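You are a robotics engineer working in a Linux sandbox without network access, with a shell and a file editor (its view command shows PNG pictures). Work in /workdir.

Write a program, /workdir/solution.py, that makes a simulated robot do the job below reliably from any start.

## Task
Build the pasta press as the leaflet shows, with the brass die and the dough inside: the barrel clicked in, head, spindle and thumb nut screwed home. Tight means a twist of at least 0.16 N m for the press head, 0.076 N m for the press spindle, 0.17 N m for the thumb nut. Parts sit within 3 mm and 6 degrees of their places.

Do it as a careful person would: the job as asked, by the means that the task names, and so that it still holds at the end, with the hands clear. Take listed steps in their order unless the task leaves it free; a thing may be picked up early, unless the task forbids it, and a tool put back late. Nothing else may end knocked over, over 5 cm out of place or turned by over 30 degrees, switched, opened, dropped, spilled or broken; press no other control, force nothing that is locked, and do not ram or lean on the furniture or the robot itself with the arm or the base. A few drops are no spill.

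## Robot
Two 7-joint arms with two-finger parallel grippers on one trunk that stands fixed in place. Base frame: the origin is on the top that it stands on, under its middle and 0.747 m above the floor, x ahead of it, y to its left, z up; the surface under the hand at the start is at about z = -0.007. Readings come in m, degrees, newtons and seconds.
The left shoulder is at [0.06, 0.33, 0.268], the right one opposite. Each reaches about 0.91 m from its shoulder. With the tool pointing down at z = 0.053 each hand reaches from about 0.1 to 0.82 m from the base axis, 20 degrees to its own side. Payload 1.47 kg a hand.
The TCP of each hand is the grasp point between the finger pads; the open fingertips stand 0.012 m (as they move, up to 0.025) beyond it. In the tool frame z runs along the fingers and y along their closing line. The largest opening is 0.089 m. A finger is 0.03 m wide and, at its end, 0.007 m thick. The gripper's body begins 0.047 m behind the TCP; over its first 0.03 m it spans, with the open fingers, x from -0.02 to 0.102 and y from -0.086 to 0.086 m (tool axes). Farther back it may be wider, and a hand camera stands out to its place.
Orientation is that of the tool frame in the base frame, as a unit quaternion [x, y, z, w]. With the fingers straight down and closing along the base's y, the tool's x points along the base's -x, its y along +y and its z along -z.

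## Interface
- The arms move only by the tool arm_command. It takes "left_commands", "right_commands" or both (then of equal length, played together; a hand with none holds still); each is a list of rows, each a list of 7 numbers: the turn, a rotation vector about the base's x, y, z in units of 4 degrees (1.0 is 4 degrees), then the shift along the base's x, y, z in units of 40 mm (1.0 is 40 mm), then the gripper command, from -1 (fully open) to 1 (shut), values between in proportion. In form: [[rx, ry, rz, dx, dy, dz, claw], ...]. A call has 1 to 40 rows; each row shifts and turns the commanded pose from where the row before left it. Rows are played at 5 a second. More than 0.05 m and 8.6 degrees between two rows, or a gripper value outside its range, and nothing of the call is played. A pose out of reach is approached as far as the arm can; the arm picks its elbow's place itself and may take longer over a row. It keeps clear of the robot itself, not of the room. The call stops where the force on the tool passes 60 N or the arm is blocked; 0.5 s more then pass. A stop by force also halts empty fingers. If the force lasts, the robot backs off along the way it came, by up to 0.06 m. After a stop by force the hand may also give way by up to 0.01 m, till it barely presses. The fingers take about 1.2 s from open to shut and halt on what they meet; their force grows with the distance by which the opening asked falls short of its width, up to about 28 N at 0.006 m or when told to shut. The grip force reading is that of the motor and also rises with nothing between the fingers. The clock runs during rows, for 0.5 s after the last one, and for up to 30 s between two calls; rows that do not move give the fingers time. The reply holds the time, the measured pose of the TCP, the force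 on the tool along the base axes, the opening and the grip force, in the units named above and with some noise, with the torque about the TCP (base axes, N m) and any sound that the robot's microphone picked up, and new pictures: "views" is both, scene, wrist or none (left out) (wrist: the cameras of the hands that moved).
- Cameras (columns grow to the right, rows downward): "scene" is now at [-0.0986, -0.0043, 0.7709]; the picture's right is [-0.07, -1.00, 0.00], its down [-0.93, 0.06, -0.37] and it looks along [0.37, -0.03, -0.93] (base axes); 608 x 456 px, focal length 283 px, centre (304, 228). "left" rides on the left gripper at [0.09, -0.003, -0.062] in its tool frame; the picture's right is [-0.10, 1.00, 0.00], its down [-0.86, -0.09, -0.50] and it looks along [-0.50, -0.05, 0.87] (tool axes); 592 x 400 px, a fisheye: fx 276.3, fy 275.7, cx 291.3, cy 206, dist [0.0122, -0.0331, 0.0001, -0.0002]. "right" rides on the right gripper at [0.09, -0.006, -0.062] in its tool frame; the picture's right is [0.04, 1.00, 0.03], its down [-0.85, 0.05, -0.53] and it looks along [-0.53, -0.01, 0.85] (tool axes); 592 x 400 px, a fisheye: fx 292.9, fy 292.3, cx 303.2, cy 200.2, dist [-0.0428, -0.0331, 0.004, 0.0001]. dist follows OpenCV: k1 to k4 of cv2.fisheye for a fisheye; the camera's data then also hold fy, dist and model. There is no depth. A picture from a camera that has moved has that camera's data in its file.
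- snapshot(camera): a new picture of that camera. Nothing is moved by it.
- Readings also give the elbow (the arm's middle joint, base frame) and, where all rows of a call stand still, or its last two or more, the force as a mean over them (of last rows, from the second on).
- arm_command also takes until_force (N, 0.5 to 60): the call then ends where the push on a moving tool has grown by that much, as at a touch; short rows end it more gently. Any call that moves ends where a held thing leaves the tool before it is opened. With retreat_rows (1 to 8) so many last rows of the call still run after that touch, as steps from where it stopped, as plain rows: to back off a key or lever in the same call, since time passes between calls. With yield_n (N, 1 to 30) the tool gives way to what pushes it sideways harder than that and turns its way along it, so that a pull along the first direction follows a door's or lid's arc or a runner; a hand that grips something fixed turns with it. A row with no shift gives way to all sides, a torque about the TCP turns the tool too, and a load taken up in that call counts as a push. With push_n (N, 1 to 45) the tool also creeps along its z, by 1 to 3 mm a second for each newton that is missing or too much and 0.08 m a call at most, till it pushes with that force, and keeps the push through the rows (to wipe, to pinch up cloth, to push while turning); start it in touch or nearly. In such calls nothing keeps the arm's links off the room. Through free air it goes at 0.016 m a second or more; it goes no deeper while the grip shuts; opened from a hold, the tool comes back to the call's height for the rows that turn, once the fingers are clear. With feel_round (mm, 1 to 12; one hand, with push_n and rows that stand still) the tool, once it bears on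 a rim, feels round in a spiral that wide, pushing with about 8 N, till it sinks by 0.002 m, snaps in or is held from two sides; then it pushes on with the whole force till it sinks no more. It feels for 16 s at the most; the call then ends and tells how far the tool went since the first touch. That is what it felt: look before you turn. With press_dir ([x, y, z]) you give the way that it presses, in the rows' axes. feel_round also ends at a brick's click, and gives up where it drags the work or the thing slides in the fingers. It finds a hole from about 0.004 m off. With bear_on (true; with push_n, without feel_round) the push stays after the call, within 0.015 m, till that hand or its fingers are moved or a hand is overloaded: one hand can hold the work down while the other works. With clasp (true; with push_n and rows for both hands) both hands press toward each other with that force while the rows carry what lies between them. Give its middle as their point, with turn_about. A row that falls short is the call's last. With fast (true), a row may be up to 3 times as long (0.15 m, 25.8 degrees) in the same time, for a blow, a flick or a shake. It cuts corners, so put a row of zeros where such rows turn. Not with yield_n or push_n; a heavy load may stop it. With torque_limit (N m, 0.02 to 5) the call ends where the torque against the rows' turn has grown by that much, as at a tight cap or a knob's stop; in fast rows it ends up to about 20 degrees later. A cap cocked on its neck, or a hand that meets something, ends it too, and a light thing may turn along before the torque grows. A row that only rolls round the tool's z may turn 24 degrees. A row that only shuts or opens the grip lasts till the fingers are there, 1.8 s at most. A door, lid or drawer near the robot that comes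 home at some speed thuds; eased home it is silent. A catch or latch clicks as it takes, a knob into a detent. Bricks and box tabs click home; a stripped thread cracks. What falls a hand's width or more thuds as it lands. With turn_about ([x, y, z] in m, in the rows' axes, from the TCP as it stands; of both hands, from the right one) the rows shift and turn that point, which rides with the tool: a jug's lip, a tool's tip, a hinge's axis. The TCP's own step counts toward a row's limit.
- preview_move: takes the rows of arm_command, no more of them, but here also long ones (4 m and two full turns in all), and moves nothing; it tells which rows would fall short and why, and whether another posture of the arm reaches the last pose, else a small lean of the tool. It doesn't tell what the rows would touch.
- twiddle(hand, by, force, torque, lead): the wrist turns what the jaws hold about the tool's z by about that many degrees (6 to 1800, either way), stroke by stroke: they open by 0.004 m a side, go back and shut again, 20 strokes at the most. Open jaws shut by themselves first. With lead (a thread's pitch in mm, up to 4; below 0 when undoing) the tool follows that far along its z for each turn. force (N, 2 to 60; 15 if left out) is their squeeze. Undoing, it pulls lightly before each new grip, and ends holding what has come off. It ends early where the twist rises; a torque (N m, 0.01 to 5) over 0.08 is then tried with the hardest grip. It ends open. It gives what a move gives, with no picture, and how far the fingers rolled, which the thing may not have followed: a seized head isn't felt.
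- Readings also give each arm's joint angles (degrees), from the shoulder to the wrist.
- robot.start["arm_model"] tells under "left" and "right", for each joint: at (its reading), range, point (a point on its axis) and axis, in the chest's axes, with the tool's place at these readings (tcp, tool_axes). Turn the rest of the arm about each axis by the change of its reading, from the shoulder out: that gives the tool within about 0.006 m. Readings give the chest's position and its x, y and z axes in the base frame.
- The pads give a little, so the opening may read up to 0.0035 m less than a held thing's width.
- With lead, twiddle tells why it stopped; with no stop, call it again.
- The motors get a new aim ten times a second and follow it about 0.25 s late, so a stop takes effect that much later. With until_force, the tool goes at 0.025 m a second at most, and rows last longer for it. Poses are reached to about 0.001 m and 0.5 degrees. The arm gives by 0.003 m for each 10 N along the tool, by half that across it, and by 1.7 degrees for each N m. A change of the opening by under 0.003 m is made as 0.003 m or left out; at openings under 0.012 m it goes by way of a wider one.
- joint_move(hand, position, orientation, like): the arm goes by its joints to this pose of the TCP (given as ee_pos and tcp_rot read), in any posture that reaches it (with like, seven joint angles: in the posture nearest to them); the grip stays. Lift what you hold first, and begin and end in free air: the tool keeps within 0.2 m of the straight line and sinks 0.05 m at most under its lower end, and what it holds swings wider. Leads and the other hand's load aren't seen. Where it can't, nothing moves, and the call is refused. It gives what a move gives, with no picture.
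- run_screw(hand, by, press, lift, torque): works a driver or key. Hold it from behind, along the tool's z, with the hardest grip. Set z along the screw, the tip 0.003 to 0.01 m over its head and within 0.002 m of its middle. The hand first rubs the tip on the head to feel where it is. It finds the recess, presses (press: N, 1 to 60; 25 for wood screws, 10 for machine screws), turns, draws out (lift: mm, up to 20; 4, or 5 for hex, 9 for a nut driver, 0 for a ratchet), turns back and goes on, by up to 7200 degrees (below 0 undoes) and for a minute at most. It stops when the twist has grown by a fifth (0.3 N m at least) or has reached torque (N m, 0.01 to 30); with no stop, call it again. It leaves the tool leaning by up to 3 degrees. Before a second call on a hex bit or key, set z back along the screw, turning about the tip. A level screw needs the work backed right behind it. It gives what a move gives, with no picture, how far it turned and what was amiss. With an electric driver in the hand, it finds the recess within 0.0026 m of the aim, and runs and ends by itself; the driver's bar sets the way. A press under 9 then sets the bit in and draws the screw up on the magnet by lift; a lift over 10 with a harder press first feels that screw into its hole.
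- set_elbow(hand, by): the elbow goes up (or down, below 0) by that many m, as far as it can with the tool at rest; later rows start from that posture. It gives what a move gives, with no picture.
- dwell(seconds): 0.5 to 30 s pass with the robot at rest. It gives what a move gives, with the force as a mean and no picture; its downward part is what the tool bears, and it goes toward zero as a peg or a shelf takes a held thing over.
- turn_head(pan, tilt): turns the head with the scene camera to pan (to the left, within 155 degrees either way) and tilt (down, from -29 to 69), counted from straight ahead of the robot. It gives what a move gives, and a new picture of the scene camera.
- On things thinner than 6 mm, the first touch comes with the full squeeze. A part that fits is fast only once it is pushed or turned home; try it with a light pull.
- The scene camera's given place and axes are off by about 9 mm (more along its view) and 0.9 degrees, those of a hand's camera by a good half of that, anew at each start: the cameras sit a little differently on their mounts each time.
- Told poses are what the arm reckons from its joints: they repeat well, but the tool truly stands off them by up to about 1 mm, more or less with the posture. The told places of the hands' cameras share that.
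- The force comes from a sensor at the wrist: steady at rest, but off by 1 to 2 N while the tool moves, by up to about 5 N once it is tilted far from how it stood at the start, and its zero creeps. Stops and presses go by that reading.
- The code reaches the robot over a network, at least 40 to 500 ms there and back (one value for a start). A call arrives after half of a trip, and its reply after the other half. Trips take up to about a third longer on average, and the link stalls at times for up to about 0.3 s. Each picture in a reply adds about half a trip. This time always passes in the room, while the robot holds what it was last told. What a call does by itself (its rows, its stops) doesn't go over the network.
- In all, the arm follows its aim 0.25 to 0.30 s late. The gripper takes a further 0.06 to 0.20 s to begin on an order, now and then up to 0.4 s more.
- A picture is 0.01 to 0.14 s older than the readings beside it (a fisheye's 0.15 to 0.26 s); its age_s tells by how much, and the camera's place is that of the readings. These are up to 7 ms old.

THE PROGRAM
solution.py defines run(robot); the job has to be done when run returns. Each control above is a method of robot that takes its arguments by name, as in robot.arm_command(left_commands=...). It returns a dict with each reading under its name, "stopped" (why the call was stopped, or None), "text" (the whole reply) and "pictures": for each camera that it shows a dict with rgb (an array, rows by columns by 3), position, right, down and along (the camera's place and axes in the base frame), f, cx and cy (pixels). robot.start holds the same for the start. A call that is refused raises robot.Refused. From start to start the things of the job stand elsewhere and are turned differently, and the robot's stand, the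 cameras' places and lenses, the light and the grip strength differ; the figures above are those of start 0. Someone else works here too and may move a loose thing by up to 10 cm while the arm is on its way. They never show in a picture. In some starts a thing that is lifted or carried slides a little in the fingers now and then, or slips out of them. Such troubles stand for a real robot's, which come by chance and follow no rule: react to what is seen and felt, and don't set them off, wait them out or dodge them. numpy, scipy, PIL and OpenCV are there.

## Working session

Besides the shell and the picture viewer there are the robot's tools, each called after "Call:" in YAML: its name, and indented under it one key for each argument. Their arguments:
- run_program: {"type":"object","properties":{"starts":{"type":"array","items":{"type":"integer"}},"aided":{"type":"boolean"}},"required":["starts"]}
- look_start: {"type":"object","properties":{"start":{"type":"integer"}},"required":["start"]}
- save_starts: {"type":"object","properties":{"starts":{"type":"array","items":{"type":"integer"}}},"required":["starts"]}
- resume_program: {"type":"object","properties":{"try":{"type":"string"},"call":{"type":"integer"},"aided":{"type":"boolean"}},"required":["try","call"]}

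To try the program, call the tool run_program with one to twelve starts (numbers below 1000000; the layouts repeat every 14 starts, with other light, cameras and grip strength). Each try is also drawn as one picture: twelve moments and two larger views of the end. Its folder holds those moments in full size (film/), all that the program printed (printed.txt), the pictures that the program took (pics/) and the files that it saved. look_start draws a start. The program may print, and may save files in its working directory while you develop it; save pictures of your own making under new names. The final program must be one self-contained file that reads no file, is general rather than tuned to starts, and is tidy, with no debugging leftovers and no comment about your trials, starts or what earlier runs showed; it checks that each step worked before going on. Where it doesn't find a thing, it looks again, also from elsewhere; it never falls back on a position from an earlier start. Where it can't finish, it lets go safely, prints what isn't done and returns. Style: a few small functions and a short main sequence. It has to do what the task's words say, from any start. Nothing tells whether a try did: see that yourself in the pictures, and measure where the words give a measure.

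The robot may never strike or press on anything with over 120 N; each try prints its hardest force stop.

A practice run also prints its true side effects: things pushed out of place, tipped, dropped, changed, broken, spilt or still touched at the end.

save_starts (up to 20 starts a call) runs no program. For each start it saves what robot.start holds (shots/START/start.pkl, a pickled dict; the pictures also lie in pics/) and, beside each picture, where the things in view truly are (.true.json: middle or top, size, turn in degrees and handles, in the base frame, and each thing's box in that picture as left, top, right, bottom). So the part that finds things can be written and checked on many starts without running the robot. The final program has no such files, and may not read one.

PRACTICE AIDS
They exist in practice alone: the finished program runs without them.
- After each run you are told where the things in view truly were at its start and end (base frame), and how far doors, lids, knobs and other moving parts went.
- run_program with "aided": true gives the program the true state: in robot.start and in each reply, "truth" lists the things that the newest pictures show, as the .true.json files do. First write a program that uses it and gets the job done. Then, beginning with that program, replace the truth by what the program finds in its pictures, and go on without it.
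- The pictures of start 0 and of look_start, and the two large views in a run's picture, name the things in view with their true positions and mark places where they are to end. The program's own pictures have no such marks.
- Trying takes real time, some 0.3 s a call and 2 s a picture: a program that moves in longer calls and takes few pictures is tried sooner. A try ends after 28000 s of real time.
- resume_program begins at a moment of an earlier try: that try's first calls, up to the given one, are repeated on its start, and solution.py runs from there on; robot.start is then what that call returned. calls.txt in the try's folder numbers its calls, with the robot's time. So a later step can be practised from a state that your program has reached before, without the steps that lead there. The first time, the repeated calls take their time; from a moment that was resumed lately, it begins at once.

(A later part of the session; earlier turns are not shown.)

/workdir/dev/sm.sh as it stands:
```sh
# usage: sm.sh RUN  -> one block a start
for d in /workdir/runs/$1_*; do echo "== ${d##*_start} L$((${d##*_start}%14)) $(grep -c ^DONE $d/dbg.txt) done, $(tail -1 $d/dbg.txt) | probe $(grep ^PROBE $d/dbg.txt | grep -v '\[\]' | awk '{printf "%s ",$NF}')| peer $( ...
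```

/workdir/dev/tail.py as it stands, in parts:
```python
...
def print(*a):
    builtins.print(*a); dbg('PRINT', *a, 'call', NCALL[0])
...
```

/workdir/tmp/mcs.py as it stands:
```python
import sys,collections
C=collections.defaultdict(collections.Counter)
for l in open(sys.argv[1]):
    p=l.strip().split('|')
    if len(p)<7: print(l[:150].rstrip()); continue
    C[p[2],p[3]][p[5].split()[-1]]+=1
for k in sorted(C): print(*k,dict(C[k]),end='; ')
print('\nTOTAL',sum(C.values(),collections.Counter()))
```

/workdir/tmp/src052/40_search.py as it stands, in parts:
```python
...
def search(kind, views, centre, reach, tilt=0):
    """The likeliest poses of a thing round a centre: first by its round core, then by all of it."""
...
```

Call:
run_program:
  starts: [5008,5001,5005,4007,3015,4008,5012,5013,5014,5023]
  aided: true

```text
start 5008: the program ran to its end; ended at 1588 s after 602 calls; force stops 0; side effects: none; picture: runs/052_start5008/film.png
truly, at the start (base frame, m): brass die middle [0.494, 0.088, 0.001], turned 40.0 degrees; pasta dough middle [0.348, 0.266, 0.011], turned 32.0 degrees; press piston middle [0.427, 0.154, 0.003], turned 15.0 degrees; press crank middle [0.757, 0.372, 0.017], turned 44.0 degrees; press barrel middle [0.425, 0.308, 0.038], turned 55.0 degrees; press head middle [0.626, 0.29, 0.007], turned 6.0 degrees; press spindle middle [0.629, 0.437, 0.052], turned 73.0 degrees; thumb nut middle [0.666, 0.517, 0.0], turned 14.0 degrees; pasta press leaflet middle [0.394, 0.597, 0.12], turned 62.0 degrees; spindle block middle [0.629, 0.437, 0.01], turned 73.0 degrees
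truly, at the end (base frame, m): press crank middle [0.527, 0.397, 0.267], turned 88.0 degrees; press barrel middle [0.526, 0.356, 0.127], turned -136.0 degrees; press head middle [0.526, 0.356, 0.173], turned 35.0 degrees; press spindle middle [0.526, 0.356, 0.215], turned 179.0 degrees; thumb nut middle [0.526, 0.356, 0.264], turned 92.0 degrees; rack head middle [0.262, -0.148, 0.005], turned 134.0 degrees; spindle block middle [0.629, 0.437, 0.01], turned 73.0 degrees; pasta press leaflet middle [0.394, 0.597, 0.12], turned 62.0 degrees; steel die middle [0.508, 0.187, 0.001], turned 64.0 degrees; rack knob middle [0.136, -0.104, 0.011], turned 44.0 degrees
The pasta press is built.

start 5001: the program ran to its end; ended at 3868 s after 1605 calls; force stops 1, the hardest at 63 N; side effects: none; picture: runs/052_start5001/film.png
truly, at the start (base frame, m): brass die middle [0.112, 0.221, 0.008], turned -66.0 degrees; pasta dough middle [0.348, 0.178, 0.017], turned -124.0 degrees; press piston middle [0.188, 0.217, 0.01], turned -115.0 degrees; press crank middle [0.049, -0.202, 0.022], turned -73.0 degrees; press barrel middle [0.213, 0.089, 0.042], turned -38.0 degrees; press head middle [0.144, -0.17, 0.014], turned -82.0 degrees; press spindle middle [0.253, -0.141, 0.055], turned -105.0 degrees; thumb nut middle [0.225, -0.271, 0.007], turned -66.0 degrees; pasta press leaflet middle [0.431, -0.152, 0.125], turned -88.0 degrees; dowel middle [0.29, 0.421, 0.023], turned 177.0 degrees; dowel middle [0.242, 0.424, 0.023], turned 177.0 degrees; dowel middle [0.193, 0.426, 0.023], turned 177.0 degrees; dowel rest middle [0.216, 0.425, 0.011], turned -93.0 degrees; mill paddle middle [0.233, -0.457, 0.045], turned -63.0 degrees; dowel middle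 [0.141, 0.429, 0.023], turned -3.0 degrees; spindle block middle [0.253, -0.141, 0.016], turned -105.0 degrees
truly, at the end (base frame, m): press crank middle [0.181, 0.018, 0.254], turned 98.0 degrees; press barrel middle [0.187, -0.019, 0.124], turned 84.0 degrees; press head middle [0.187, -0.019, 0.167], turned -22.0 degrees; press spindle middle [0.187, -0.019, 0.206], turned -170.0 degrees; thumb nut middle [0.187, -0.019, 0.251], turned 106.0 degrees; dowel middle [0.29, 0.421, 0.023], turned 177.0 degrees; dowel middle [0.242, 0.424, 0.023], turned 177.0 degrees; dowel middle [0.193, 0.426, 0.023], turned 177.0 degrees; dowel rest middle [0.216, 0.425, 0.011], turned -93.0 degrees; dowel middle [0.141, 0.429, 0.023], turned -3.0 degrees; spindle block middle [0.253, -0.141, 0.016], turned -105.0 degrees; pasta press leaflet middle [0.431, -0.152, 0.125], turned -88.0 degrees; steel die middle [0.084, 0.117, 0.008], turned -73.0 degrees
brass die: it did not go in
brass die: it did not go in
brass die: it did not go in
brass die: it did not go in
brass die: it did not go in
brass die: it slipped out of the fingers
crank: it slipped out of the fingers
crank: no hand gets there
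crank: it has to be set down and taken anew
The pasta press is built.

start 5005: the program ran to its end; ended at 1927 s after 791 calls; force stops 0; side effects: none; picture: runs/052_start5005/film.png
truly, at the start (base frame, m): brass die middle [0.064, 0.191, 0.006], turned -107.0 degrees; pasta dough middle [0.304, 0.184, 0.015], turned -104.0 degrees; press piston middle [0.182, 0.203, 0.008], turned -74.0 degrees; press crank middle [0.012, -0.116, 0.021], turned -76.0 degrees; press barrel middle [0.224, 0.068, 0.042], turned -79.0 degrees; press head middle [0.152, -0.168, 0.012], turned -85.0 degrees; press spindle middle [0.291, -0.196, 0.055], turned -84.0 degrees; thumb nut middle [0.212, -0.234, 0.005], turned -94.0 degrees; pasta press leaflet middle [0.481, 0.017, 0.126], turned -92.0 degrees; spindle block middle [0.291, -0.196, 0.014], turned -84.0 degrees; dowel middle [0.274, 0.423, 0.019], turned -179.0 degrees; dowel middle [0.23, 0.422, 0.019], turned -179.0 degrees; dowel middle [0.183, 0.421, 0.019], turned 1.0 degrees; dowel rest middle [0.206, 0.422, 0.008], turned -89.0 degrees; dowel middle [0.14, 0.421, 0.019], turned -179.0 degrees
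truly, at the end (base frame, m): press piston middle [0.206, -0.023, 0.152], turned -105.0 degrees; press crank middle [0.236, 0.002, 0.263], turned 40.0 degrees; press barrel middle [0.206, -0.023, 0.128], turned 91.0 degrees; press head middle [0.206, -0.023, 0.173], turned -33.0 degrees; press spindle middle [0.206, -0.023, 0.213], turned 43.0 degrees; thumb nut middle [0.206, -0.023, 0.26], turned 120.0 degrees; dowel middle [0.274, 0.423, 0.019], turned -179.0 degrees; dowel middle [0.23, 0.422, 0.019], turned -179.0 degrees; dowel middle [0.183, 0.421, 0.019], turned 1.0 degrees; dowel rest middle [0.206, 0.422, 0.008], turned -89.0 degrees; dowel middle [0.14, 0.421, 0.019], turned -179.0 degrees; pasta press leaflet middle [0.481, 0.017, 0.126], turned -92.0 degrees; steel die middle [0.095, 0.105, 0.006], turned -69.0 degrees; spindle block middle [0.29, -0.196, 0.014], turned -84.0 degrees
dough: it slipped out of the fingers
crank: it has to be set down and taken anew
The pasta press is built.

start 4007: the program ran to its end; ended at 2752 s after 1162 calls; force stops 0; side effects: none; picture: runs/052_start4007/film.png
truly, at the start (base frame, m): brass die middle [0.112, 0.221, 0.008], turned -66.0 degrees; pasta dough middle [0.348, 0.178, 0.017], turned -124.0 degrees; press piston middle [0.188, 0.217, 0.01], turned -115.0 degrees; press crank middle [0.049, -0.202, 0.022], turned -73.0 degrees; press barrel middle [0.213, 0.089, 0.042], turned -38.0 degrees; press head middle [0.144, -0.17, 0.014], turned -82.0 degrees; press spindle middle [0.253, -0.141, 0.055], turned -105.0 degrees; thumb nut middle [0.225, -0.271, 0.007], turned -66.0 degrees; pasta press leaflet middle [0.431, -0.152, 0.125], turned -88.0 degrees; dowel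 middle [0.29, 0.421, 0.023], turned 177.0 degrees; dowel middle [0.242, 0.424, 0.023], turned 177.0 degrees; dowel middle [0.193, 0.426, 0.023], turned 177.0 degrees; dowel rest middle [0.216, 0.425, 0.011], turned -93.0 degrees; drying rack leaflet middle [0.515, 0.704, 0.125], turned -93.0 degrees; mill paddle middle [0.233, -0.457, 0.045], turned -63.0 degrees; dowel middle [0.141, 0.429, 0.023], turned -3.0 degrees
truly, at the end (base frame, m): pasta dough middle [0.181, -0.005, 0.029], turned 17.0 degrees; press crank middle [0.185, 0.019, 0.254], turned 91.0 degrees; press barrel middle [0.187, -0.019, 0.124], turned -93.0 degrees; press head middle [0.187, -0.019, 0.167], turned -78.0 degrees; press spindle middle [0.187, -0.019, 0.206], turned -177.0 degrees; thumb nut middle [0.187, -0.019, 0.251], turned 93.0 degrees; dowel middle [0.29, 0.421, 0.023], turned 177.0 degrees; dowel middle [0.242, 0.424, 0.023], turned 177.0 degrees; dowel middle [0.193, 0.426, 0.023], turned 177.0 degrees; dowel rest middle [0.216, 0.425, 0.011], turned -93.0 degrees; dowel middle [0.141, 0.429, 0.023], turned -3.0 degrees; spindle block middle [0.253, -0.141, 0.016], turned -105.0 degrees; pasta press leaflet middle [0.431, -0.152, 0.125], turned -88.0 degrees; steel die middle [0.084, 0.117, 0.008], turned -73.0 degrees
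brass die: it slipped out of the fingers
brass die: it slipped out of the fingers
brass die: it slipped out of the fingers
brass die: it has to be set down and taken anew
dough: it slipped out of the fingers
crank: it is not where it was
The pasta press is built.

start 3015: the program ran to its end; ended at 1754 s after 625 calls; force stops 0; side effects: none; picture: runs/052_start3015/film.png
truly, at the start (base frame, m): brass die middle [0.465, 0.124, -0.001], turned 56.0 degrees; pasta dough middle [0.229, 0.347, 0.008], turned 25.0 degrees; press piston middle [0.334, 0.263, 0.001], turned 33.0 degrees; press crank middle [0.624, 0.312, 0.014], turned 82.0 degrees; press barrel middle [0.369, 0.428, 0.035], turned 64.0 degrees; press head middle [0.593, 0.473, 0.005], turned 47.0 degrees; press spindle middle [0.556, 0.563, 0.048], turned 40.0 degrees; thumb nut middle [0.64, 0.589, -0.002], turned 52.0 degrees; pasta press leaflet middle [0.294, 0.642, 0.127], turned 47.0 degrees; spindle block middle [0.556, 0.563, 0.007], turned 40.0 degrees; rack head middle [0.263, -0.128, 0.003], turned 138.0 degrees
truly, at the end (base frame, m): press crank middle [0.53, 0.383, 0.256], turned -15.0 degrees; press barrel middle [0.492, 0.392, 0.121], turned 48.0 degrees; press head middle [0.492, 0.392, 0.166], turned 160.0 degrees; press spindle middle [0.492, 0.392, 0.207], turned 76.0 degrees; thumb nut middle [0.492, 0.392, 0.253], turned -9.0 degrees; rack head middle [0.263, -0.128, 0.003], turned 138.0 degrees; spindle block middle [0.556, 0.563, 0.007], turned 40.0 degrees; steel die middle [0.486, 0.223, -0.001], turned 68.0 degrees
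The pasta press is built.

start 4008: the program ran to its end; ended at 2800 s after 1035 calls; force stops 0; side effects: none; picture: runs/052_start4008/film.png
truly, at the start (base frame, m): brass die middle [0.231, 0.067, -0.002], turned -105.0 degrees; pasta dough middle [0.312, 0.098, 0.006], turned -121.0 degrees; press piston middle [0.187, 0.231, -0.001], turned -68.0 degrees; press crank middle [0.075, -0.216, 0.011], turned -62.0 degrees; press barrel middle [0.118, 0.014, 0.03], turned -71.0 degrees; press head middle [0.17, -0.175, 0.003], turned -120.0 degrees; press spindle middle [0.263, -0.205, 0.041], turned -119.0 degrees; thumb nut middle [0.078, -0.135, -0.003], turned -117.0 degrees; pasta press leaflet middle [0.445, -0.149, 0.126], turned -97.0 degrees; spindle block middle [0.263, -0.205, 0.005], turned -119.0 degrees; dowel middle [0.3, 0.411, 0.011], turned -4.0 degrees; dowel middle [0.256, 0.414, 0.011], turned -4.0 degrees; dowel rest middle [0.235, 0.415, 0.0], turned -94.0 degrees; dowel middle [0.212, 0.417, 0.011], turned -4.0 degrees; mill paddle middle [0.243, -0.467, 0.037], turned -64.0 degrees; dowel middle [0.168, 0.42, 0.011], turned -4.0 degrees
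truly, at the end (base frame, m): press piston middle [0.203, -0.029, 0.126], turned -75.0 degrees; press crank middle [0.17, -0.041, 0.226], turned -160.0 degrees; press barrel middle [0.203, -0.029, 0.106], turned -94.0 degrees; press head middle [0.203, -0.029, 0.146], turned 137.0 degrees; press spindle middle [0.203, -0.029, 0.182], turned -158.0 degrees; thumb nut middle [0.203, -0.029, 0.223], turned -65.0 degrees; dowel middle [0.3, 0.411, 0.011], turned -4.0 degrees; dowel middle [0.256, 0.414, 0.011], turned -4.0 degrees; dowel middle [0.212, 0.417, 0.011], turned -4.0 degrees; dowel rest middle [0.235, 0.415, 0.0], turned -94.0 degrees; dowel middle [0.168, 0.42, 0.011], turned -4.0 degrees; pasta press leaflet middle [0.445, -0.149, 0.126], turned -97.0 degrees; rack knob middle [0.181, 0.574, 0.008], turned -94.0 degrees; spindle block middle [0.263, -0.205, 0.005], turned -119.0 degrees
barrel: it slipped out of the fingers
brass die: it is not where it was
dough: it slipped out of the fingers
dough: it slipped out of the fingers
dough: it has to be set down and taken anew
The pasta press is built.

start 5012: the program ran to its end; ended at 2057 s after 731 calls; force stops 0; side effects: none; picture: runs/052_start5012/film.png
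truly, at the start (base frame, m): brass die middle [0.109, 0.192, 0.002], turned -119.0 degrees; pasta dough middle [0.329, 0.203, 0.011], turned -66.0 degrees; press piston middle [0.27, 0.114, 0.004], turned -62.0 degrees; press crank middle [0.053, -0.2, 0.017], turned -90.0 degrees; press barrel middle [0.322, 0.007, 0.039], turned -89.0 degrees; press head middle [0.159, -0.15, 0.008], turned -77.0 degrees; press spindle middle [0.285, -0.176, 0.052], turned -122.0 degrees; thumb nut middle [0.188, -0.299, 0.001], turned -53.0 degrees; pasta press leaflet middle [0.5, -0.026, 0.125], turned -97.0 degrees; spindle block middle [0.285, -0.176, 0.01], turned -122.0 degrees; mill paddle middle [0.265, -0.468, 0.041], turned -62.0 degrees; dowel middle [0.295, 0.411, 0.016], turned 178.0 degrees
truly, at the end (base frame, m): press piston middle [0.205, -0.031, 0.15], turned -92.0 degrees; press crank middle [0.199, 0.008, 0.263], turned 99.0 degrees; press barrel middle [0.205, -0.031, 0.126], turned -91.0 degrees; press head middle [0.205, -0.031, 0.171], turned -126.0 degrees; press spindle middle [0.205, -0.031, 0.212], turned 10.0 degrees; thumb nut middle [0.205, -0.031, 0.26], turned -114.0 degrees; dowel middle [0.295, 0.411, 0.016], turned 178.0 degrees; dowel middle [0.248, 0.413, 0.016], turned 178.0 degrees; dowel middle [0.199, 0.414, 0.016], turned -2.0 degrees; dowel rest middle [0.223, 0.413, 0.004], turned -92.0 degrees; dowel middle [0.154, 0.415, 0.016], turned 178.0 degrees; spindle block middle [0.285, -0.176, 0.01], turned -122.0 degrees; rack knob middle [0.163, 0.57, 0.012], turned -92.0 degrees; pasta press leaflet middle [0.5, -0.026, 0.125], turned -97.0 degrees; steel die middle [0.1, 0.102, 0.002], turned -72.0 degrees
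crank: it has to be set down and taken anew
The pasta press is built.

start 5013: the program ran to its end; ended at 2535 s after 1074 calls; force stops 0; side effects: none; picture: runs/052_start5013/film.png
truly, at the start (base frame, m): brass die middle [0.426, 0.126, -0.001], turned 68.0 degrees; pasta dough middle [0.296, 0.342, 0.008], turned 45.0 degrees; press piston middle [0.431, 0.247, 0.001], turned 20.0 degrees; press crank middle [0.71, 0.399, 0.013], turned 25.0 degrees; press barrel middle [0.404, 0.327, 0.032], turned 70.0 degrees; press head middle [0.638, 0.262, 0.005], turned 68.0 degrees; press spindle middle [0.6, 0.458, 0.044], turned 17.0 degrees; thumb nut middle [0.511, 0.496, -0.001], turned 38.0 degrees; pasta press leaflet middle [0.379, 0.604, 0.121], turned 42.0 degrees; spindle block middle [0.6, 0.458, 0.007], turned 17.0 degrees; steel die middle [0.48, 0.18, -0.001], turned 63.0 degrees
truly, at the end (base frame, m): press crank middle [0.534, 0.337, 0.233], turned -22.0 degrees; press barrel middle [0.501, 0.35, 0.11], turned 40.0 degrees; press head middle [0.501, 0.35, 0.15], turned -97.0 degrees; press spindle middle [0.501, 0.35, 0.188], turned 70.0 degrees; thumb nut middle [0.501, 0.35, 0.23], turned 113.0 degrees; rack head middle [0.226, -0.149, 0.003], turned 133.0 degrees; spindle block middle [0.6, 0.458, 0.007], turned 17.0 degrees; pasta press leaflet middle [0.376, 0.61, 0.121], turned 44.0 degrees; steel die middle [0.48, 0.18, -0.001], turned 63.0 degrees
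thumb nut: it is not where it was
thumb nut: it slipped out of the fingers
thumb nut: it has to be set down and taken anew
thumb nut: it has to be set down and taken anew
thumb nut: it has to be set down and taken anew
thumb nut: it has to be set down and taken anew
thumb nut: it has to be set down and taken anew
thumb nut: it has to be set down and taken anew
The pasta press is built.

start 5014: the program ran to its end; ended at 1658 s after 675 calls; force stops 0; side effects: none; picture: runs/052_start5014/film.png
truly, at the start (base frame, m): brass die middle [0.084, 0.201, 0.0], turned -66.0 degrees; pasta dough middle [0.272, 0.149, 0.01], turned -81.0 degrees; press piston middle [0.2, 0.201, 0.002], turned -96.0 degrees; press crank middle [0.057, -0.145, 0.016], turned -97.0 degrees; press barrel middle [0.24, 0.072, 0.037], turned -75.0 degrees; press head middle [0.14, -0.166, 0.007], turned -97.0 degrees; press spindle middle [0.271, -0.179, 0.05], turned -83.0 degrees; thumb nut middle [0.13, -0.268, 0.0], turned -107.0 degrees; pasta press leaflet middle [0.486, -0.022, 0.12], turned -101.0 degrees; spindle block middle [0.271, -0.179, 0.009], turned -83.0 degrees; dowel middle [0.299, 0.414, 0.013], turned -4.0 degrees; dowel middle [0.255, 0.417, 0.013], turned -4.0 degrees; dowel middle [0.21, 0.42, 0.013], turned -4.0 degrees; dowel rest middle [0.233, 0.418, 0.002], turned -94.0 degrees; dowel middle [0.165, 0.422, 0.013], turned -4.0 degrees
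truly, at the end (base frame, m): press piston middle [0.198, -0.026, 0.146], turned -111.0 degrees; press crank middle [0.195, 0.014, 0.26], turned 95.0 degrees; press barrel middle [0.198, -0.026, 0.124], turned 86.0 degrees; press head middle [0.198, -0.026, 0.169], turned 118.0 degrees; press spindle middle [0.198, -0.026, 0.21], turned 6.0 degrees; thumb nut middle [0.198, -0.026, 0.257], turned -98.0 degrees; dowel middle [0.299, 0.414, 0.013], turned -4.0 degrees; dowel middle [0.255, 0.417, 0.013], turned -4.0 degrees; dowel middle [0.21, 0.42, 0.013], turned -4.0 degrees; dowel rest middle [0.233, 0.418, 0.002], turned -94.0 degrees; dowel middle [0.165, 0.422, 0.013], turned -4.0 degrees; spindle block middle [0.27, -0.179, 0.009], turned -83.0 degrees; pasta press leaflet middle [0.486, -0.022, 0.12], turned -101.0 degrees; rack knob middle [0.179, 0.577, 0.01], turned -94.0 degrees; steel die middle [0.098, 0.111, 0.0], turned -74.0 degrees
The pasta press is built.

start 5023: the program ran to its end; ended at 1891 s after 713 calls; force stops 0; side effects: none; picture: runs/052_start5023/film.png
truly, at the start (base frame, m): brass die middle [0.023, 0.209, 0.003], turned -121.0 degrees; pasta dough middle [0.206, 0.1, 0.012], turned -114.0 degrees; press piston middle [0.256, 0.238, 0.005], turned -71.0 degrees; press crank middle [0.071, -0.135, 0.018], turned -88.0 degrees; press barrel middle [0.322, 0.034, 0.038], turned -24.0 degrees; press head middle [0.135, -0.008, 0.009], turned -85.0 degrees; press spindle middle [0.185, -0.147, 0.05], turned -62.0 degrees; thumb nut middle [0.326, -0.18, 0.003], turned -111.0 degrees; pasta press leaflet middle [0.476, 0.08, 0.125], turned -88.0 degrees; dowel middle [0.259, 0.445, 0.017], turned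 -177.0 degrees; dowel middle [0.213, 0.442, 0.017], turned -177.0 degrees; dowel middle [0.165, 0.44, 0.017], turned 3.0 degrees; dowel rest middle [0.189, 0.441, 0.006], turned -87.0 degrees; dowel middle [0.121, 0.437, 0.017], turned -177.0 degrees
truly, at the end (base frame, m): press piston middle [0.207, -0.004, 0.141], turned -61.0 degrees; press crank middle [0.225, 0.03, 0.249], turned 62.0 degrees; press barrel middle [0.207, -0.004, 0.12], turned -87.0 degrees; press head middle [0.207, -0.004, 0.163], turned 140.0 degrees; press spindle middle [0.207, -0.004, 0.202], turned 64.0 degrees; thumb nut middle [0.207, -0.004, 0.246], turned -63.0 degrees; dowel middle [0.259, 0.445, 0.017], turned -177.0 degrees; dowel middle [0.213, 0.442, 0.017], turned -177.0 degrees; dowel middle [0.165, 0.44, 0.017], turned 3.0 degrees; pasta press leaflet middle [0.476, 0.08, 0.125], turned -88.0 degrees; dowel rest middle [0.189, 0.441, 0.006], turned -87.0 degrees; dowel middle [0.121, 0.437, 0.017], turned -177.0 degrees; spindle block middle [0.184, -0.147, 0.011], turned -62.0 degrees; steel die middle [0.091, 0.12, 0.003], turned -67.0 degrees
crank: it has to be set down and taken anew
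The pasta press is built.
```

```bash
cd /workdir && sh dev/sm.sh 052 | grep -v "press is built" | cut -c1-175; python3 tmp/mcs.py tmp/mc52.txt | tail -1; awk '/STEP dough/{f=1} /DONE dough/{print; exit} f' runs/052_start4007/dbg.txt | grep -E "IDENT|PEER|PROBE|peer/look|DONE" | cut -c1-150;  grep -E "peer/look" runs/052_start4007/dbg.txt | cut -c1-150
```

```text
== 3015 L5 8 done, real 2422 cpu 210 | probe 0.1 0.8 1.1 -0.3 0.1 -0.2 | peer 0.10 0.44 0.19 0.03 | 0.54 0.63 | rubs 2
167 let_go/grip/rest l t392 (491.6 392.5 169.1 h8.7 t-1.0) F -0.13 -0.6 -0.12 w51.7 0.0 heard: thud
   held spindle (492.2 393.9 197.6 h-164.9 t0.4) TRUE 492 393 z204..307 yaw 13 tilt 0 SLID [-0.5  0.4 -5.5] [ 0.  -0.3 -2.4] call 381
== 4007 L3 8 done, real 4608 cpu 1309 | probe -0.5 0.1 0.9 -0.1 -0.3 -0.3 | peer -0.07 0.31 0.46 0.00 | 0.46 0.58 | rubs 0
PRINT brass die: it slipped out of the fingers call 210
PRINT brass die: it slipped out of the fingers call 282
353 skim/hop/move l t733 (207.7 57.7 188.3 h39.4 t0.1) F -0.4 -0.5 -0.2 w0.0 20.4 heard: thud stopped in row 6 (left hand): the held thing left the tool; the commanded po
PRINT brass die: it slipped out of the fingers call 353
PRINT brass die: it has to be set down and taken anew call 420
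PRINT dough: it slipped out of the fingers call 524
PRINT crank: it is not where it was call 950
== 4008 L4 8 done, real 4463 cpu 975 | probe 1.2 0.4 23.7 0.5 0.5 0.6 | peer -0.02 0.40 0.20 0.01 | 0.48 0.52 | rubs 2
173 skim/hop/move l t418 (119.5 14.8 184.6 h-21.0 t-0.4) F -0.2 0.8 -0.3 w16.8 0.6 heard: thud stopped in row 7 (left hand): the held thing left the tool; the commanded p
PRINT barrel: it slipped out of the fingers call 173
PRINT brass die: it is not where it was call 287
404 skim/hop/move l t985 (267.5 27.2 176.3 h-98.9 t0.3) F -0.51 1.31 0.0 w28.1 0.1 heard: thud stopped in row 7 (left hand): the held thing left the tool; the commanded p
PRINT dough: it slipped out of the fingers call 404
479 skim/hop/move l t1169 (252.9 172.4 157.5 h-106.9 t43.9) F -0.57 1.64 -0.25 w27.5 0.1 heard: thud stopped in row 8 (left hand): the held thing left the tool; the comma
PRINT dough: it slipped out of the fingers call 479
PRINT dough: it has to be set down and taken anew call 549
   held crank (83.1 -230.7 19.2 h-62.0 t5.8) TRUE 68 -203 z25..67 yaw -62 tilt 0 SLID [ 4.5 -0.7 -4.6] [ 0.2 -5.7  0.9] call 893
== 5001 L3 8 done, real 5205 cpu 1090 | probe 0.4 -0.6 -0.2 -0.0 0.2 0.2 | peer -0.02 0.40 0.19 0.04 | 0.51 0.60 | rubs 29
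PRINT brass die: it did not go in call 331
PRINT brass die: it did not go in call 454
PRINT brass die: it did not go in call 581
PRINT brass die: it did not go in call 708
PRINT brass die: it did not go in call 834
PRINT brass die: it slipped out of the fingers call 890
1305 skim/hop/move r t2995 (97.6 -146.8 171.7 h102.7 t15.8) F -1.5 -0.7 0.5 w0.0 20.6 heard: thud stops so far: 1, the hardest at 63 N stopped in row 5 (right hand): the 
PRINT crank: it slipped out of the fingers call 1305
PRINT rub crank (146.5 -107.0 22.1 h6.0 t0.2) by [-20.  -34.6] call 1373
PRINT crank: no hand gets there call 1400
PRINT crank: it has to be set down and taken anew call 1420
== 5005 L7 8 done, real 2891 cpu 419 | probe 0.3 0.5 23.4 0.4 0.3 0.3 | peer -0.02 0.45 0.21 0.05 | 0.42 0.55 | rubs 2
PRINT dough: it slipped out of the fingers call 264
PRINT crank: it has to be set down and taken anew call 608
   held crank (16.1 -188.9 29.0 h-93.9 t3.0) TRUE 18 -152 z29..80 yaw -94 tilt 2 SLID [-0.4  1.1 -4.2] [1.2 2.8 0.5] call 657
   held thumb nut (205.8 -24.9 280.5 h31.0 t2.7) TRUE 207 -23 z281..298 yaw -60 tilt 2 SLID [-0.5 -0.2 -4.2] [-0.1  2.9 -0. ] call 719
== 5008 L10 8 done, real 2208 cpu 203 | probe 1.0 -0.4 25.1 -0.2 -0.0 -0.2 | peer -0.03 0.37 0.21 0.01 | 0.49 0.61 | rubs 1
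== 5012 L0 8 done, real 2875 cpu 318 | probe -0.4 -0.2 0.2 0.8 0.8 0.8 | peer 0.02 0.46 0.23 0.05 | 0.45 0.55 | rubs 0
232 let_go/grip/rest l t545 (203.8 -26.9 175.9 h-71.5 t15.5) F -0.28 0.41 -0.01 w51.9 0.1 heard: thud
PRINT crank: it has to be set down and taken anew call 544
== 5013 L1 8 done, real 3528 cpu 523 | probe 0.6 -0.2 0.6 0.1 0.0 -0.3 | peer 0.10 0.50 0.26 0.07 | 0.55 0.67 | rubs 0
   held brass die (500.8 349.9 166.0 h102.9 t-2.3) TRUE 502 350 z167..182 yaw 38 tilt 0 SLID [-0.5  0.1 -4.8] [0.3 2.4 0. ] call 166
PRINT thumb nut: it is not where it was call 509
PRINT thumb nut: it slipped out of the fingers call 576
PRINT thumb nut: it has to be set down and taken anew call 642
PRINT thumb nut: it has to be set down and taken anew call 715
PRINT thumb nut: it has to be set down and taken anew call 768
PRINT thumb nut: it has to be set down and taken anew call 825
PRINT thumb nut: it has to be set down and taken anew call 876
PRINT thumb nut: it has to be set down and taken anew call 925
== 5014 L2 8 done, real 2348 cpu 227 | probe 0.4 -0.3 27.9 -0.0 -0.5 -0.2 | peer 0.03 0.40 0.14 -0.01 | 0.51 0.61 | rubs 0
   held thumb nut (141.1 -251.4 26.0 h-4.2 t-4.3) TRUE 142 -251 z27..43 yaw -107 tilt 0 SLID [-0.4  0.2 -0.8] [-0.1 -4.1 -0. ] call 588
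== 5023 L11 8 done, real 2727 cpu 321 | probe -0.8 -0.2 22.7 0.6 0.4 0.3 | peer 0.03 0.41 0.18 0.04 | 0.51 0.61 | rubs 0
PRINT crank: it has to be set down and taken anew call 524
TOTAL Counter({'ok': 215, 'NOPERCH': 4, 'NOWAY': 4, 'NOBERTH': 1})
IDENT dough 0.35 (146.7 12.2 15.7 h-3.1 t87.6) TRUE 181 -5 z12..46 yaw 17 tilt 180
IDENT dough 0.26 (248.5 -3.0 15.7 h-86.6 t89.6) TRUE 181 -5 z12..46 yaw 17 tilt 180
IDENT dough 0.31 (178.9 -12.2 27.7 h-3.1 t92.3) TRUE 181 -5 z12..46 yaw 17 tilt 180
IDENT dough 0.25 (266.0 -35.9 15.7 h18.4 t90.6) TRUE 181 -5 z12..46 yaw 17 tilt 180
PROBE dough 0.1
706 peer/look/rest r t1443 (186.2 -20.7 320.2 h67.8 t-0.1) F 0.09 0.02 -0.11 w0.0 22.7 q 64 -28 2 124 1 83 -1 L117
PEER dough 0.46
DONE dough (186.2 -20.3 101.1 h86.8 t0.0) TRUE 181 -5 z12..46 yaw 17 tilt 180
196 peer/look/rest l t390 (186.7 -19.5 320.0 h-70.0 t-0.2) F -0.17 -0.08 -0.44 w57.2 0.1 q 69 -20 0 118 0 82 0 L31
498 peer/look/rest l t1016 (187.0 -19.7 319.9 h-70.2 t0.4) F -0.28 -0.15 -0.22 w0.0 20.5 q 67 -20 2 118 0 82 0 L82
706 peer/look/rest r t1443 (186.2 -20.7 320.2 h67.8 t-0.1) F 0.09 0.02 -0.11 w0.0 22.7 q 64 -28 2 124 1 83 -1 L117
752 peer/look/rest l t1528 (186.8 -19.4 320.2 h-70.0 t-0.2) F -0.01 -0.48 -0.81 w0.0 20.7 q 66 -20 2 118 1 82 -1 L123
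```

```bash
cd /workdir && grep -E "^CAL|DONE barrel" runs/052_start5001/dbg.txt; awk '/STEP brass/{f=1} $1==262{exit} f' runs/052_start5001/dbg.txt | grep -vE "skim/|travel/" | sed -E 's/ q( -?[0-9]+){7}//' | cut -c1-185 | tail -52; grep -n "63 N" runs/052_start5001/dbg.txt | head -2 | cut -c1-260
```

```text
CAL right (186.3 -18.7 0.1 h-3.1 t0.0) S 1.001
CAL left (186.3 -18.9 0.0 h-2.8 t0.0) S 0.999
DONE barrel (186.3 -18.9 82.0 h87.2 t0.0) TRUE 187 -19 z90..175 yaw -78 tilt 0
STEP brass die call 239
240 reach_for/grip/rest r t484 (340.3 -330.2 320.0 h-0.1 t0.2) F -0.78 -0.33 -0.32 w49.6 0.0  stops so far: 1, the hardest at 63 N
241 reach_for/grip/rest l t485 (186.4 -19.0 319.8 h-70.0 t-0.1) F 0.15 -0.19 -0.06 w49.6 0.0  stops so far: 1, the hardest at 63 N
244 fetch/reach_for/move l t497 (126.1 211.2 140.1 h-33.3 t24.3) F 0.52 -0.68 0.16 w49.6 0.1  stops so far: 1, the hardest at 63 N
245 sight/look/rest l t498 (126.2 211.0 140.2 h-33.3 t24.1) F 0.38 -0.52 0.6 w49.6 0.0 L34 stops so far: 1, the hardest at 63 N
   sight brass die (112.4 221.2 0.1 h-2.8 t0.0) TRUE 112 221 z0..16 yaw -66 tilt 0 like 0.91
246 reach_for/lower/move l t500 (128.5 210.4 129.7 h-32.7 t23.8) F 0.44 -0.54 0.65 w49.6 0.0  stops so far: 1, the hardest at 63 N
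247 lower/creep/feel l t503 (128.8 210.7 65.9 h-32.6 t24.0) F 0.41 -0.55 0.64 w49.6 0.1  stops so far: 1, the hardest at 63 N
248 sight/look/rest l t504 (128.9 210.6 66.0 h-32.6 t24.0) F 0.39 -0.49 0.76 w49.6 0.1 L35 stops so far: 1, the hardest at 63 N
   sight brass die (112.6 221.1 -0.1 h-2.8 t0.0) TRUE 112 221 z0..16 yaw -66 tilt 0 like 0.87
249 fetch/reach_for/move l t506 (128.9 210.6 66.0 h-32.6 t24.0) F 0.4 -0.49 0.75 w49.6 0.0  stops so far: 1, the hardest at 63 N
250 reach_for/creep/feel l t509 (107.3 224.4 10.9 h-32.6 t24.0) F 0.29 -0.62 0.52 w49.6 0.1  stops so far: 1, the hardest at 63 N
251 sight/look/rest l t510 (107.4 224.3 11.0 h-32.6 t24.0) F 0.3 -0.6 0.65 w49.6 0.1 L36 stops so far: 1, the hardest at 63 N
   sight brass die (112.4 221.2 -0.5 h-2.8 t0.0) TRUE 112 221 z0..16 yaw -66 tilt 0 like 0.79
252 take/grip/rest l t512 (107.4 224.5 10.9 h-33.0 t24.2) F 0.34 -0.64 0.86 w35.2 27.7  stops so far: 1, the hardest at 63 N
253 install/fetch/move l t514 (120.3 215.3 46.2 h-33.0 t24.2) F 0.29 -0.47 -0.44 w35.2 27.4  stops so far: 1, the hardest at 63 N
254 regard/look/rest l t516 (120.2 215.4 46.1 h-33.0 t24.2) F 0.3 -0.44 -0.56 w35.2 28.0 L37 stops so far: 1, the hardest at 63 N
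   held brass die (125.1 212.2 34.7 h-3.2 t0.3) TRUE 125 212 z35..51 yaw -66 tilt 0
183:212 <genexpr>/press/feel l t439 (186.9 -19.6 135.4 h-2.9 t-0.0) F -0.2 1.5 1.8 w44.0 27.6 q 64 -13 5 143 1 50 65  stops so far: 1, the hardest at 63 N stopped in row 8 (left hand): the force on the tool passed its limit at 63 N (the readings are from after
184:213 let_go/grip/rest l t441 (186.9 -19.6 135.4 h-2.9 t-0.0) F 0.14 0.08 0.26 w57.6 0.0 q 64 -13 5 143 1 50 65  stops so far: 1, the hardest at 63 N
```

```bash
cd /workdir && awk '/STEP barrel/{f=1} /STEP brass/{exit} f' runs/052_start5001/dbg.txt | grep -vE "skim/|travel/|reach_for|sight/look|regard/look" | sed -E 's/ q( -?[0-9]+){7}//; s/stops so far: 1, the hardest at 63 N//' | cut -c1-235 | tail -62; echo; grep -h -E "press/" runs/05[12]*/dbg.txt | grep -c snap
```

```text
176 caught/holds_fast/feel l t356 (185.5 -18.6 161.5 h7.6 t-0.2) F 0.22 -0.1 -3.19 w43.6 27.0 
PULL barrel False
177 install/enter/rest l t364 (184.5 -19.1 152.2 h7.7 t-0.6) F 0.55 0.54 1.37 w43.6 26.2  the left tool went since the first touch: [-0.0015, 0.0004, -0.0002] stopped in row 3 (left hand): it sank and bears again, or is held from two s
178 install/enter/feel l t365 (184.6 -19.1 152.2 h7.7 t-0.6) F 0.6 -0.7 -2.2 w43.6 26.5  stopped in row 2 (left hand): the force on the tool changed by as much as was asked; the commanded pose now lies on the row's line, as far along a
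179 caught/holds_fast/feel l t366 (184.6 -19.1 153.6 h7.7 t-0.6) F 0.39 -0.53 -3.28 w43.6 26.1 
180 caught/holds_fast/feel l t369 (184.3 -19.0 161.8 h7.7 t-0.5) F 0.01 -0.11 -3.03 w43.6 26.4 
PULL barrel False
181 install/enter/feel l t373 (184.3 -19.4 224.8 h7.7 t-0.5) F -0.01 0.12 -3.05 w43.6 26.6 
   held barrel (184.9 -19.6 165.5 h87.5 t0.4) TRUE 185 -19 z161..248 yaw -85 tilt 2
185 install/enter/move l t377 (185.9 -18.0 204.7 h7.7 t-0.2) F 0.12 -0.14 -3.36 w43.6 26.4 
186 install/enter/move l t378 (185.9 -19.2 203.8 h7.2 t-0.5) F 0.14 -0.03 -3.08 w43.6 26.8 
   held barrel (186.5 -19.5 144.6 h87.0 t0.4) TRUE 187 -19 z141..228 yaw -85 tilt 2
188 install/enter/move l t381 (186.3 -19.4 196.5 h11.4 t-0.2) F 0.04 -0.06 -3.14 w43.6 26.3 
189 install/enter/feel l t387 (186.3 -19.8 152.2 h11.2 t-0.5) F -0.1 -0.1 -2.1 w43.6 26.3  stopped in row 26 (left hand): the force on the tool changed by as much as was asked; the commanded pose now lies on the row's line, as far alon
190 caught/holds_fast/feel l t388 (186.2 -19.2 154.0 h11.4 t-0.5) F 0.09 0.18 -3.01 w43.6 26.3 
191 caught/holds_fast/feel l t391 (185.8 -19.1 161.7 h11.4 t-0.5) F 0.15 0.04 -3.08 w43.6 26.3 
PULL barrel False
192 install/enter/rest l t409 (186.0 -18.1 152.4 h12.1 t-0.6) F 0.34 -0.11 1.46 w43.2 26.2  the left tool went since the first touch: [0.0, 0.0021, 0.0003]
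193 install/enter/feel l t410 (185.8 -17.9 152.9 h12.1 t-0.8) F 1.9 -5.7 -2.7 w43.2 25.4  stopped in row 3 (left hand): the force on the tool changed by as much as was asked; the commanded pose now lies on the row's line, as far along 
194 caught/holds_fast/feel l t412 (186.1 -17.8 154.3 h11.9 t-0.7) F 2.59 -7.05 -3.84 w43.2 25.9 
195 caught/holds_fast/feel l t414 (186.0 -17.5 158.5 h12.1 t-0.8) F 0.5 -4.2 -2.7 w43.2 25.7  stopped in row 7 (left hand): the force on the tool changed by as much as was asked; the commanded pose now lies on the row's line, as far al
PULL barrel True
196 let_go/grip/rest l t416 (186.3 -17.7 157.5 h11.9 t-0.9) F 0.25 -0.3 -0.48 w57.2 0.0 
197 enter/let_go/move l t418 (185.4 -14.7 204.2 h12.0 t-0.3) F 0.12 0.15 0.23 w57.2 0.1 
198 enter/let_go/move l t419 (185.9 -17.2 201.9 h11.9 t-1.0) F 0.2 -0.1 0.0 w57.2 0.0 
203 click/grip/rest l t424 (186.2 -19.2 319.8 h-2.9 t-0.0) F 0.16 0.03 0.05 w57.2 0.0 
204 click/lower/move l t426 (186.5 -18.3 182.2 h-2.9 t-0.0) F 0.17 -0.18 -0.26 w57.2 0.1 
205 lower/creep/feel l t429 (186.5 -19.7 133.2 h-2.9 t-0.0) F 0.27 0.09 2.73 w57.2 0.1  stopped in row 13 (left hand): the force on the tool changed by as much as was asked; the commanded pose now lies on the row's line, as far along a
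206 take/grip/rest l t431 (186.7 -19.7 135.4 h-2.9 t-0.0) F -0.41 1.65 4.03 w44.0 28.0 
207 <genexpr>/press/rest l t432 (186.7 -19.7 135.4 h-2.9 t-0.1) F -2.65 7.17 14.2 w44.0 27.5 
208 <genexpr>/press/rest l t433 (186.7 -19.8 135.3 h-2.9 t-0.1) F -4.71 12.47 24.46 w44.0 27.8 
209 <genexpr>/press/rest l t434 (186.7 -19.8 135.3 h-2.9 t-0.1) F -6.54 17.19 33.81 w44.0 27.6 
210 <genexpr>/press/rest l t436 (186.7 -19.8 135.3 h-2.9 t-0.1) F -8.6 22.71 44.65 w44.0 27.7 
211 <genexpr>/press/rest l t437 (186.7 -19.8 135.3 h-2.9 t-0.1) F -8.52 22.56 44.65 w44.0 27.6 
212 <genexpr>/press/feel l t439 (186.9 -19.6 135.4 h-2.9 t-0.0) F -0.2 1.5 1.8 w44.0 27.6   stopped in row 8 (left hand): the force on the tool passed its limit at 63 N (the readings are from after the stop); the commanded pose is now 
213 let_go/grip/rest l t441 (186.9 -19.6 135.4 h-2.9 t-0.0) F 0.14 0.08 0.26 w57.6 0.0  
214 click/let_go/move l t443 (186.7 -19.9 180.1 h-2.9 t-0.2) F -0.03 0.11 0.08 w57.6 0.0  
215 click/lower/move l t444 (186.7 -18.5 180.0 h-2.9 t-0.0) F 0.13 -0.04 -0.02 w57.6 0.2  
216 lower/creep/feel l t447 (186.4 -19.0 132.9 h-2.9 t-0.1) F -0.25 0.49 2.53 w57.6 0.0   stopped in row 12 (left hand): the force on the tool changed by as much as was asked; the commanded pose now lies on the row's line, as far along
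217 take/grip/rest l t449 (186.9 -19.6 135.4 h-2.9 t-0.2) F -0.39 0.6 3.65 w44.0 27.6  
218 click/holds_fast/feel l t450 (185.9 -19.7 135.3 h-2.9 t-0.1) F 0.51 0.19 2.86 w44.0 27.6  
219 click/holds_fast/feel l t453 (186.2 -19.0 142.7 h-2.9 t-0.2) F 0.19 0.0 -3.26 w44.0 27.8  
PULL barrel False
220 <genexpr>/press/rest l t454 (186.5 -19.8 135.2 h-2.9 t-0.1) F -1.69 3.86 7.22 w44.0 27.5  
221 <genexpr>/press/rest l t456 (186.5 -19.8 135.1 h-2.9 t-0.1) F -4.98 10.29 21.58 w44.0 27.8  
222 <genexpr>/press/rest l t457 (186.5 -19.8 135.1 h-2.9 t-0.1) F -6.9 15.24 31.14 w44.0 27.7  
223 <genexpr>/press/rest l t458 (186.6 -19.9 135.1 h-2.9 t-0.1) F -8.81 20.13 40.82 w44.0 27.7  
224 <genexpr>/press/rest l t459 (186.6 -19.9 135.1 h-2.9 t-0.1) F -8.98 20.7 42.23 w44.0 28.2  
225 <genexpr>/press/feel l t462 (186.6 -19.8 135.2 h-2.9 t-0.0) F 0.0 0.4 -2.0 w44.0 27.2   stopped in row 8 (left hand): the force on the tool changed by as much as was asked; the commanded pose now lies on the row's line, as far alon
226 let_go/grip/rest l t463 (186.4 -19.1 135.1 h-2.9 t-0.1) F 0.15 -0.1 -0.42 w57.6 0.0  
227 click/let_go/move l t465 (186.0 -19.0 180.2 h-2.9 t-0.1) F 0.17 0.07 0.03 w57.6 0.1  
228 click/lower/move l t466 (187.1 -19.3 180.1 h-2.9 t-0.0) F 0.15 -0.01 -0.08 w57.6 0.0  
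229 lower/creep/feel l t469 (185.4 -19.4 133.0 h-3.0 t-0.1) F -0.26 0.02 2.04 w58.0 0.5  
230 take/grip/rest l t471 (185.9 -19.5 135.3 h-3.1 t-0.1) F -0.56 0.7 5.75 w44.0 27.6  
231 click/holds_fast/feel l t472 (186.0 -19.5 135.3 h-3.0 t-0.1) F -0.43 2.05 5.4 w44.0 27.7  
232 click/holds_fast/feel l t473 (185.8 -19.1 135.3 h-3.0 t-0.1) F 0.2 0.1 0.4 w44.0 27.4   stopped in row 1 (left hand): the force on the tool changed by as much as was asked; the commanded pose now lies on the row's line, as far alon
PULL barrel True
233 let_go/grip/rest l t475 (185.8 -19.1 135.3 h-3.0 t-0.1) F 0.3 -0.09 -0.02 w57.6 0.1  
234 click/let_go/move l t477 (185.4 -18.9 180.8 h-3.0 t-0.1) F 0.13 0.15 -0.01 w57.6 0.0  
239 peer/look/rest l t482 (186.5 -19.0 319.9 h-70.0 t-0.1) F 0.15 -0.17 -0.05 w57.6 0.1 L33 
PEER barrel -0.02
DONE barrel (186.3 -18.9 82.0 h87.2 t0.0) TRUE 187 -19 z90..175 yaw -78 tilt 0

16
```

```bash
cd /workdir && awk '/STEP barrel/{f=1} $1==176{exit} f' runs/052_start5001/dbg.txt | grep -E "sight b|held|enter/feel|take/|look/rest" | sed -E 's/ q( -?[0-9]+){7}//' | cut -c1-135; echo; grep -h -E "^DONE barrel|sight barrel|held barrel" runs/0{49,51,52}*/dbg.txt | python3 -c "
import sys,re
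out=[]
for l in sys.stdin:
    m=re.search(r' h(\S+) t(\S+)\).*yaw (\S+) tilt (\d+)',l)
    if l.startswith('DONE'): print(' '.join(out)[:110],end=' | '); out=[]
    elif m and int(m[4])<30: out.append(l.split()[0][0]+'%d'%round((float(m[1])-float(m[3])+90)%180-90))
"
```

```text
155 sight/look/rest l t318 (211.7 88.1 140.8 h61.2 t0.1) F 0.1 -0.01 0.14 w56.4 0.1 L26
   sight barrel (212.8 89.8 0.2 h142.4 t0.0) TRUE 213 89 z0..85 yaw -38 tilt 0 like 0.79
158 sight/look/rest l t323 (213.0 89.5 119.2 h62.4 t0.1) F 0.11 0.02 0.27 w56.4 0.0 L27
   sight barrel (212.9 89.8 0.2 h142.5 t0.0) TRUE 213 89 z0..85 yaw -38 tilt 0 like 0.77
161 sight/look/rest l t329 (212.5 89.5 59.3 h62.8 t-0.4) F 0.06 0.08 0.17 w56.4 0.0 L28
   sight barrel (213.0 89.8 -0.0 h142.6 t0.0) TRUE 213 89 z0..85 yaw -38 tilt 0 like 0.68
162 take/grip/rest l t330 (212.5 89.4 59.3 h62.8 t-0.4) F 0.06 0.07 0.37 w44.0 27.7 
164 regard/look/rest l t334 (212.9 89.6 93.5 h62.8 t-0.4) F 0.02 -0.01 -3.18 w44.0 28.5 L29
   held barrel (213.3 89.9 34.3 h142.6 t0.3) TRUE 213 90 z34..119 yaw -38 tilt 0
172 regard/look/rest l t344 (186.6 -18.6 203.9 h7.1 t-0.5) F -0.01 0.04 -3.08 w43.6 27.3 L30
   held barrel (187.3 -18.8 144.7 h86.9 t0.3) TRUE 187 -18 z141..227 yaw -88 tilt 1
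174 install/enter/feel l t352 (185.9 -18.8 152.3 h7.6 t-0.2) F 0.0 0.1 -2.4 w43.6 26.6  stopped in row 25 (left hand): the force on the

s0 s0 s1 h1 h1 | s0 s0 s0 h0 h0 | s-1 s-1 s-1 h-2 h-1 | s0 s0 s0 h0 h0 | s0 s0 s0 h-1 h-1 | s0 s0 s0 h0 h0 | s0 s1 s1 h1 h1 | s0 s0 s0 h0 h0 | s0 s0 s0 h0 h0 | s-1 s-1 s-1 h-1 h0 | s0 s0 s0 h0 h0 | s0 s0 s0 h0 h0 | s0 s0 s0 h0 h0 | s1 s1 s1 h0 h1 | s0 s0 s0 h0 h0 | s0 s0 s0 h0 h0 | s0 s0 s0 h0 h0 | s0 s1 s1 h0 h0 | s0 s0 s0 h0 h-1 | s0 s0 s0 h0 h0 | s0 s0 s0 h0 h0 | s0 s0 s0 h0 s0 s0 s0 h0 h0 | s0 s0 s1 h1 h-5 h-8 h-8 | s0 s0 s0 h1 h1 | s0 s0 s0 h0 h0 | s0 s0 s0 h0 h0 | s0 s0 s0 h1 h1 | s-1 s0 s0 h0 h0 | s-1 s-1 s0 h0 h0 | 
```

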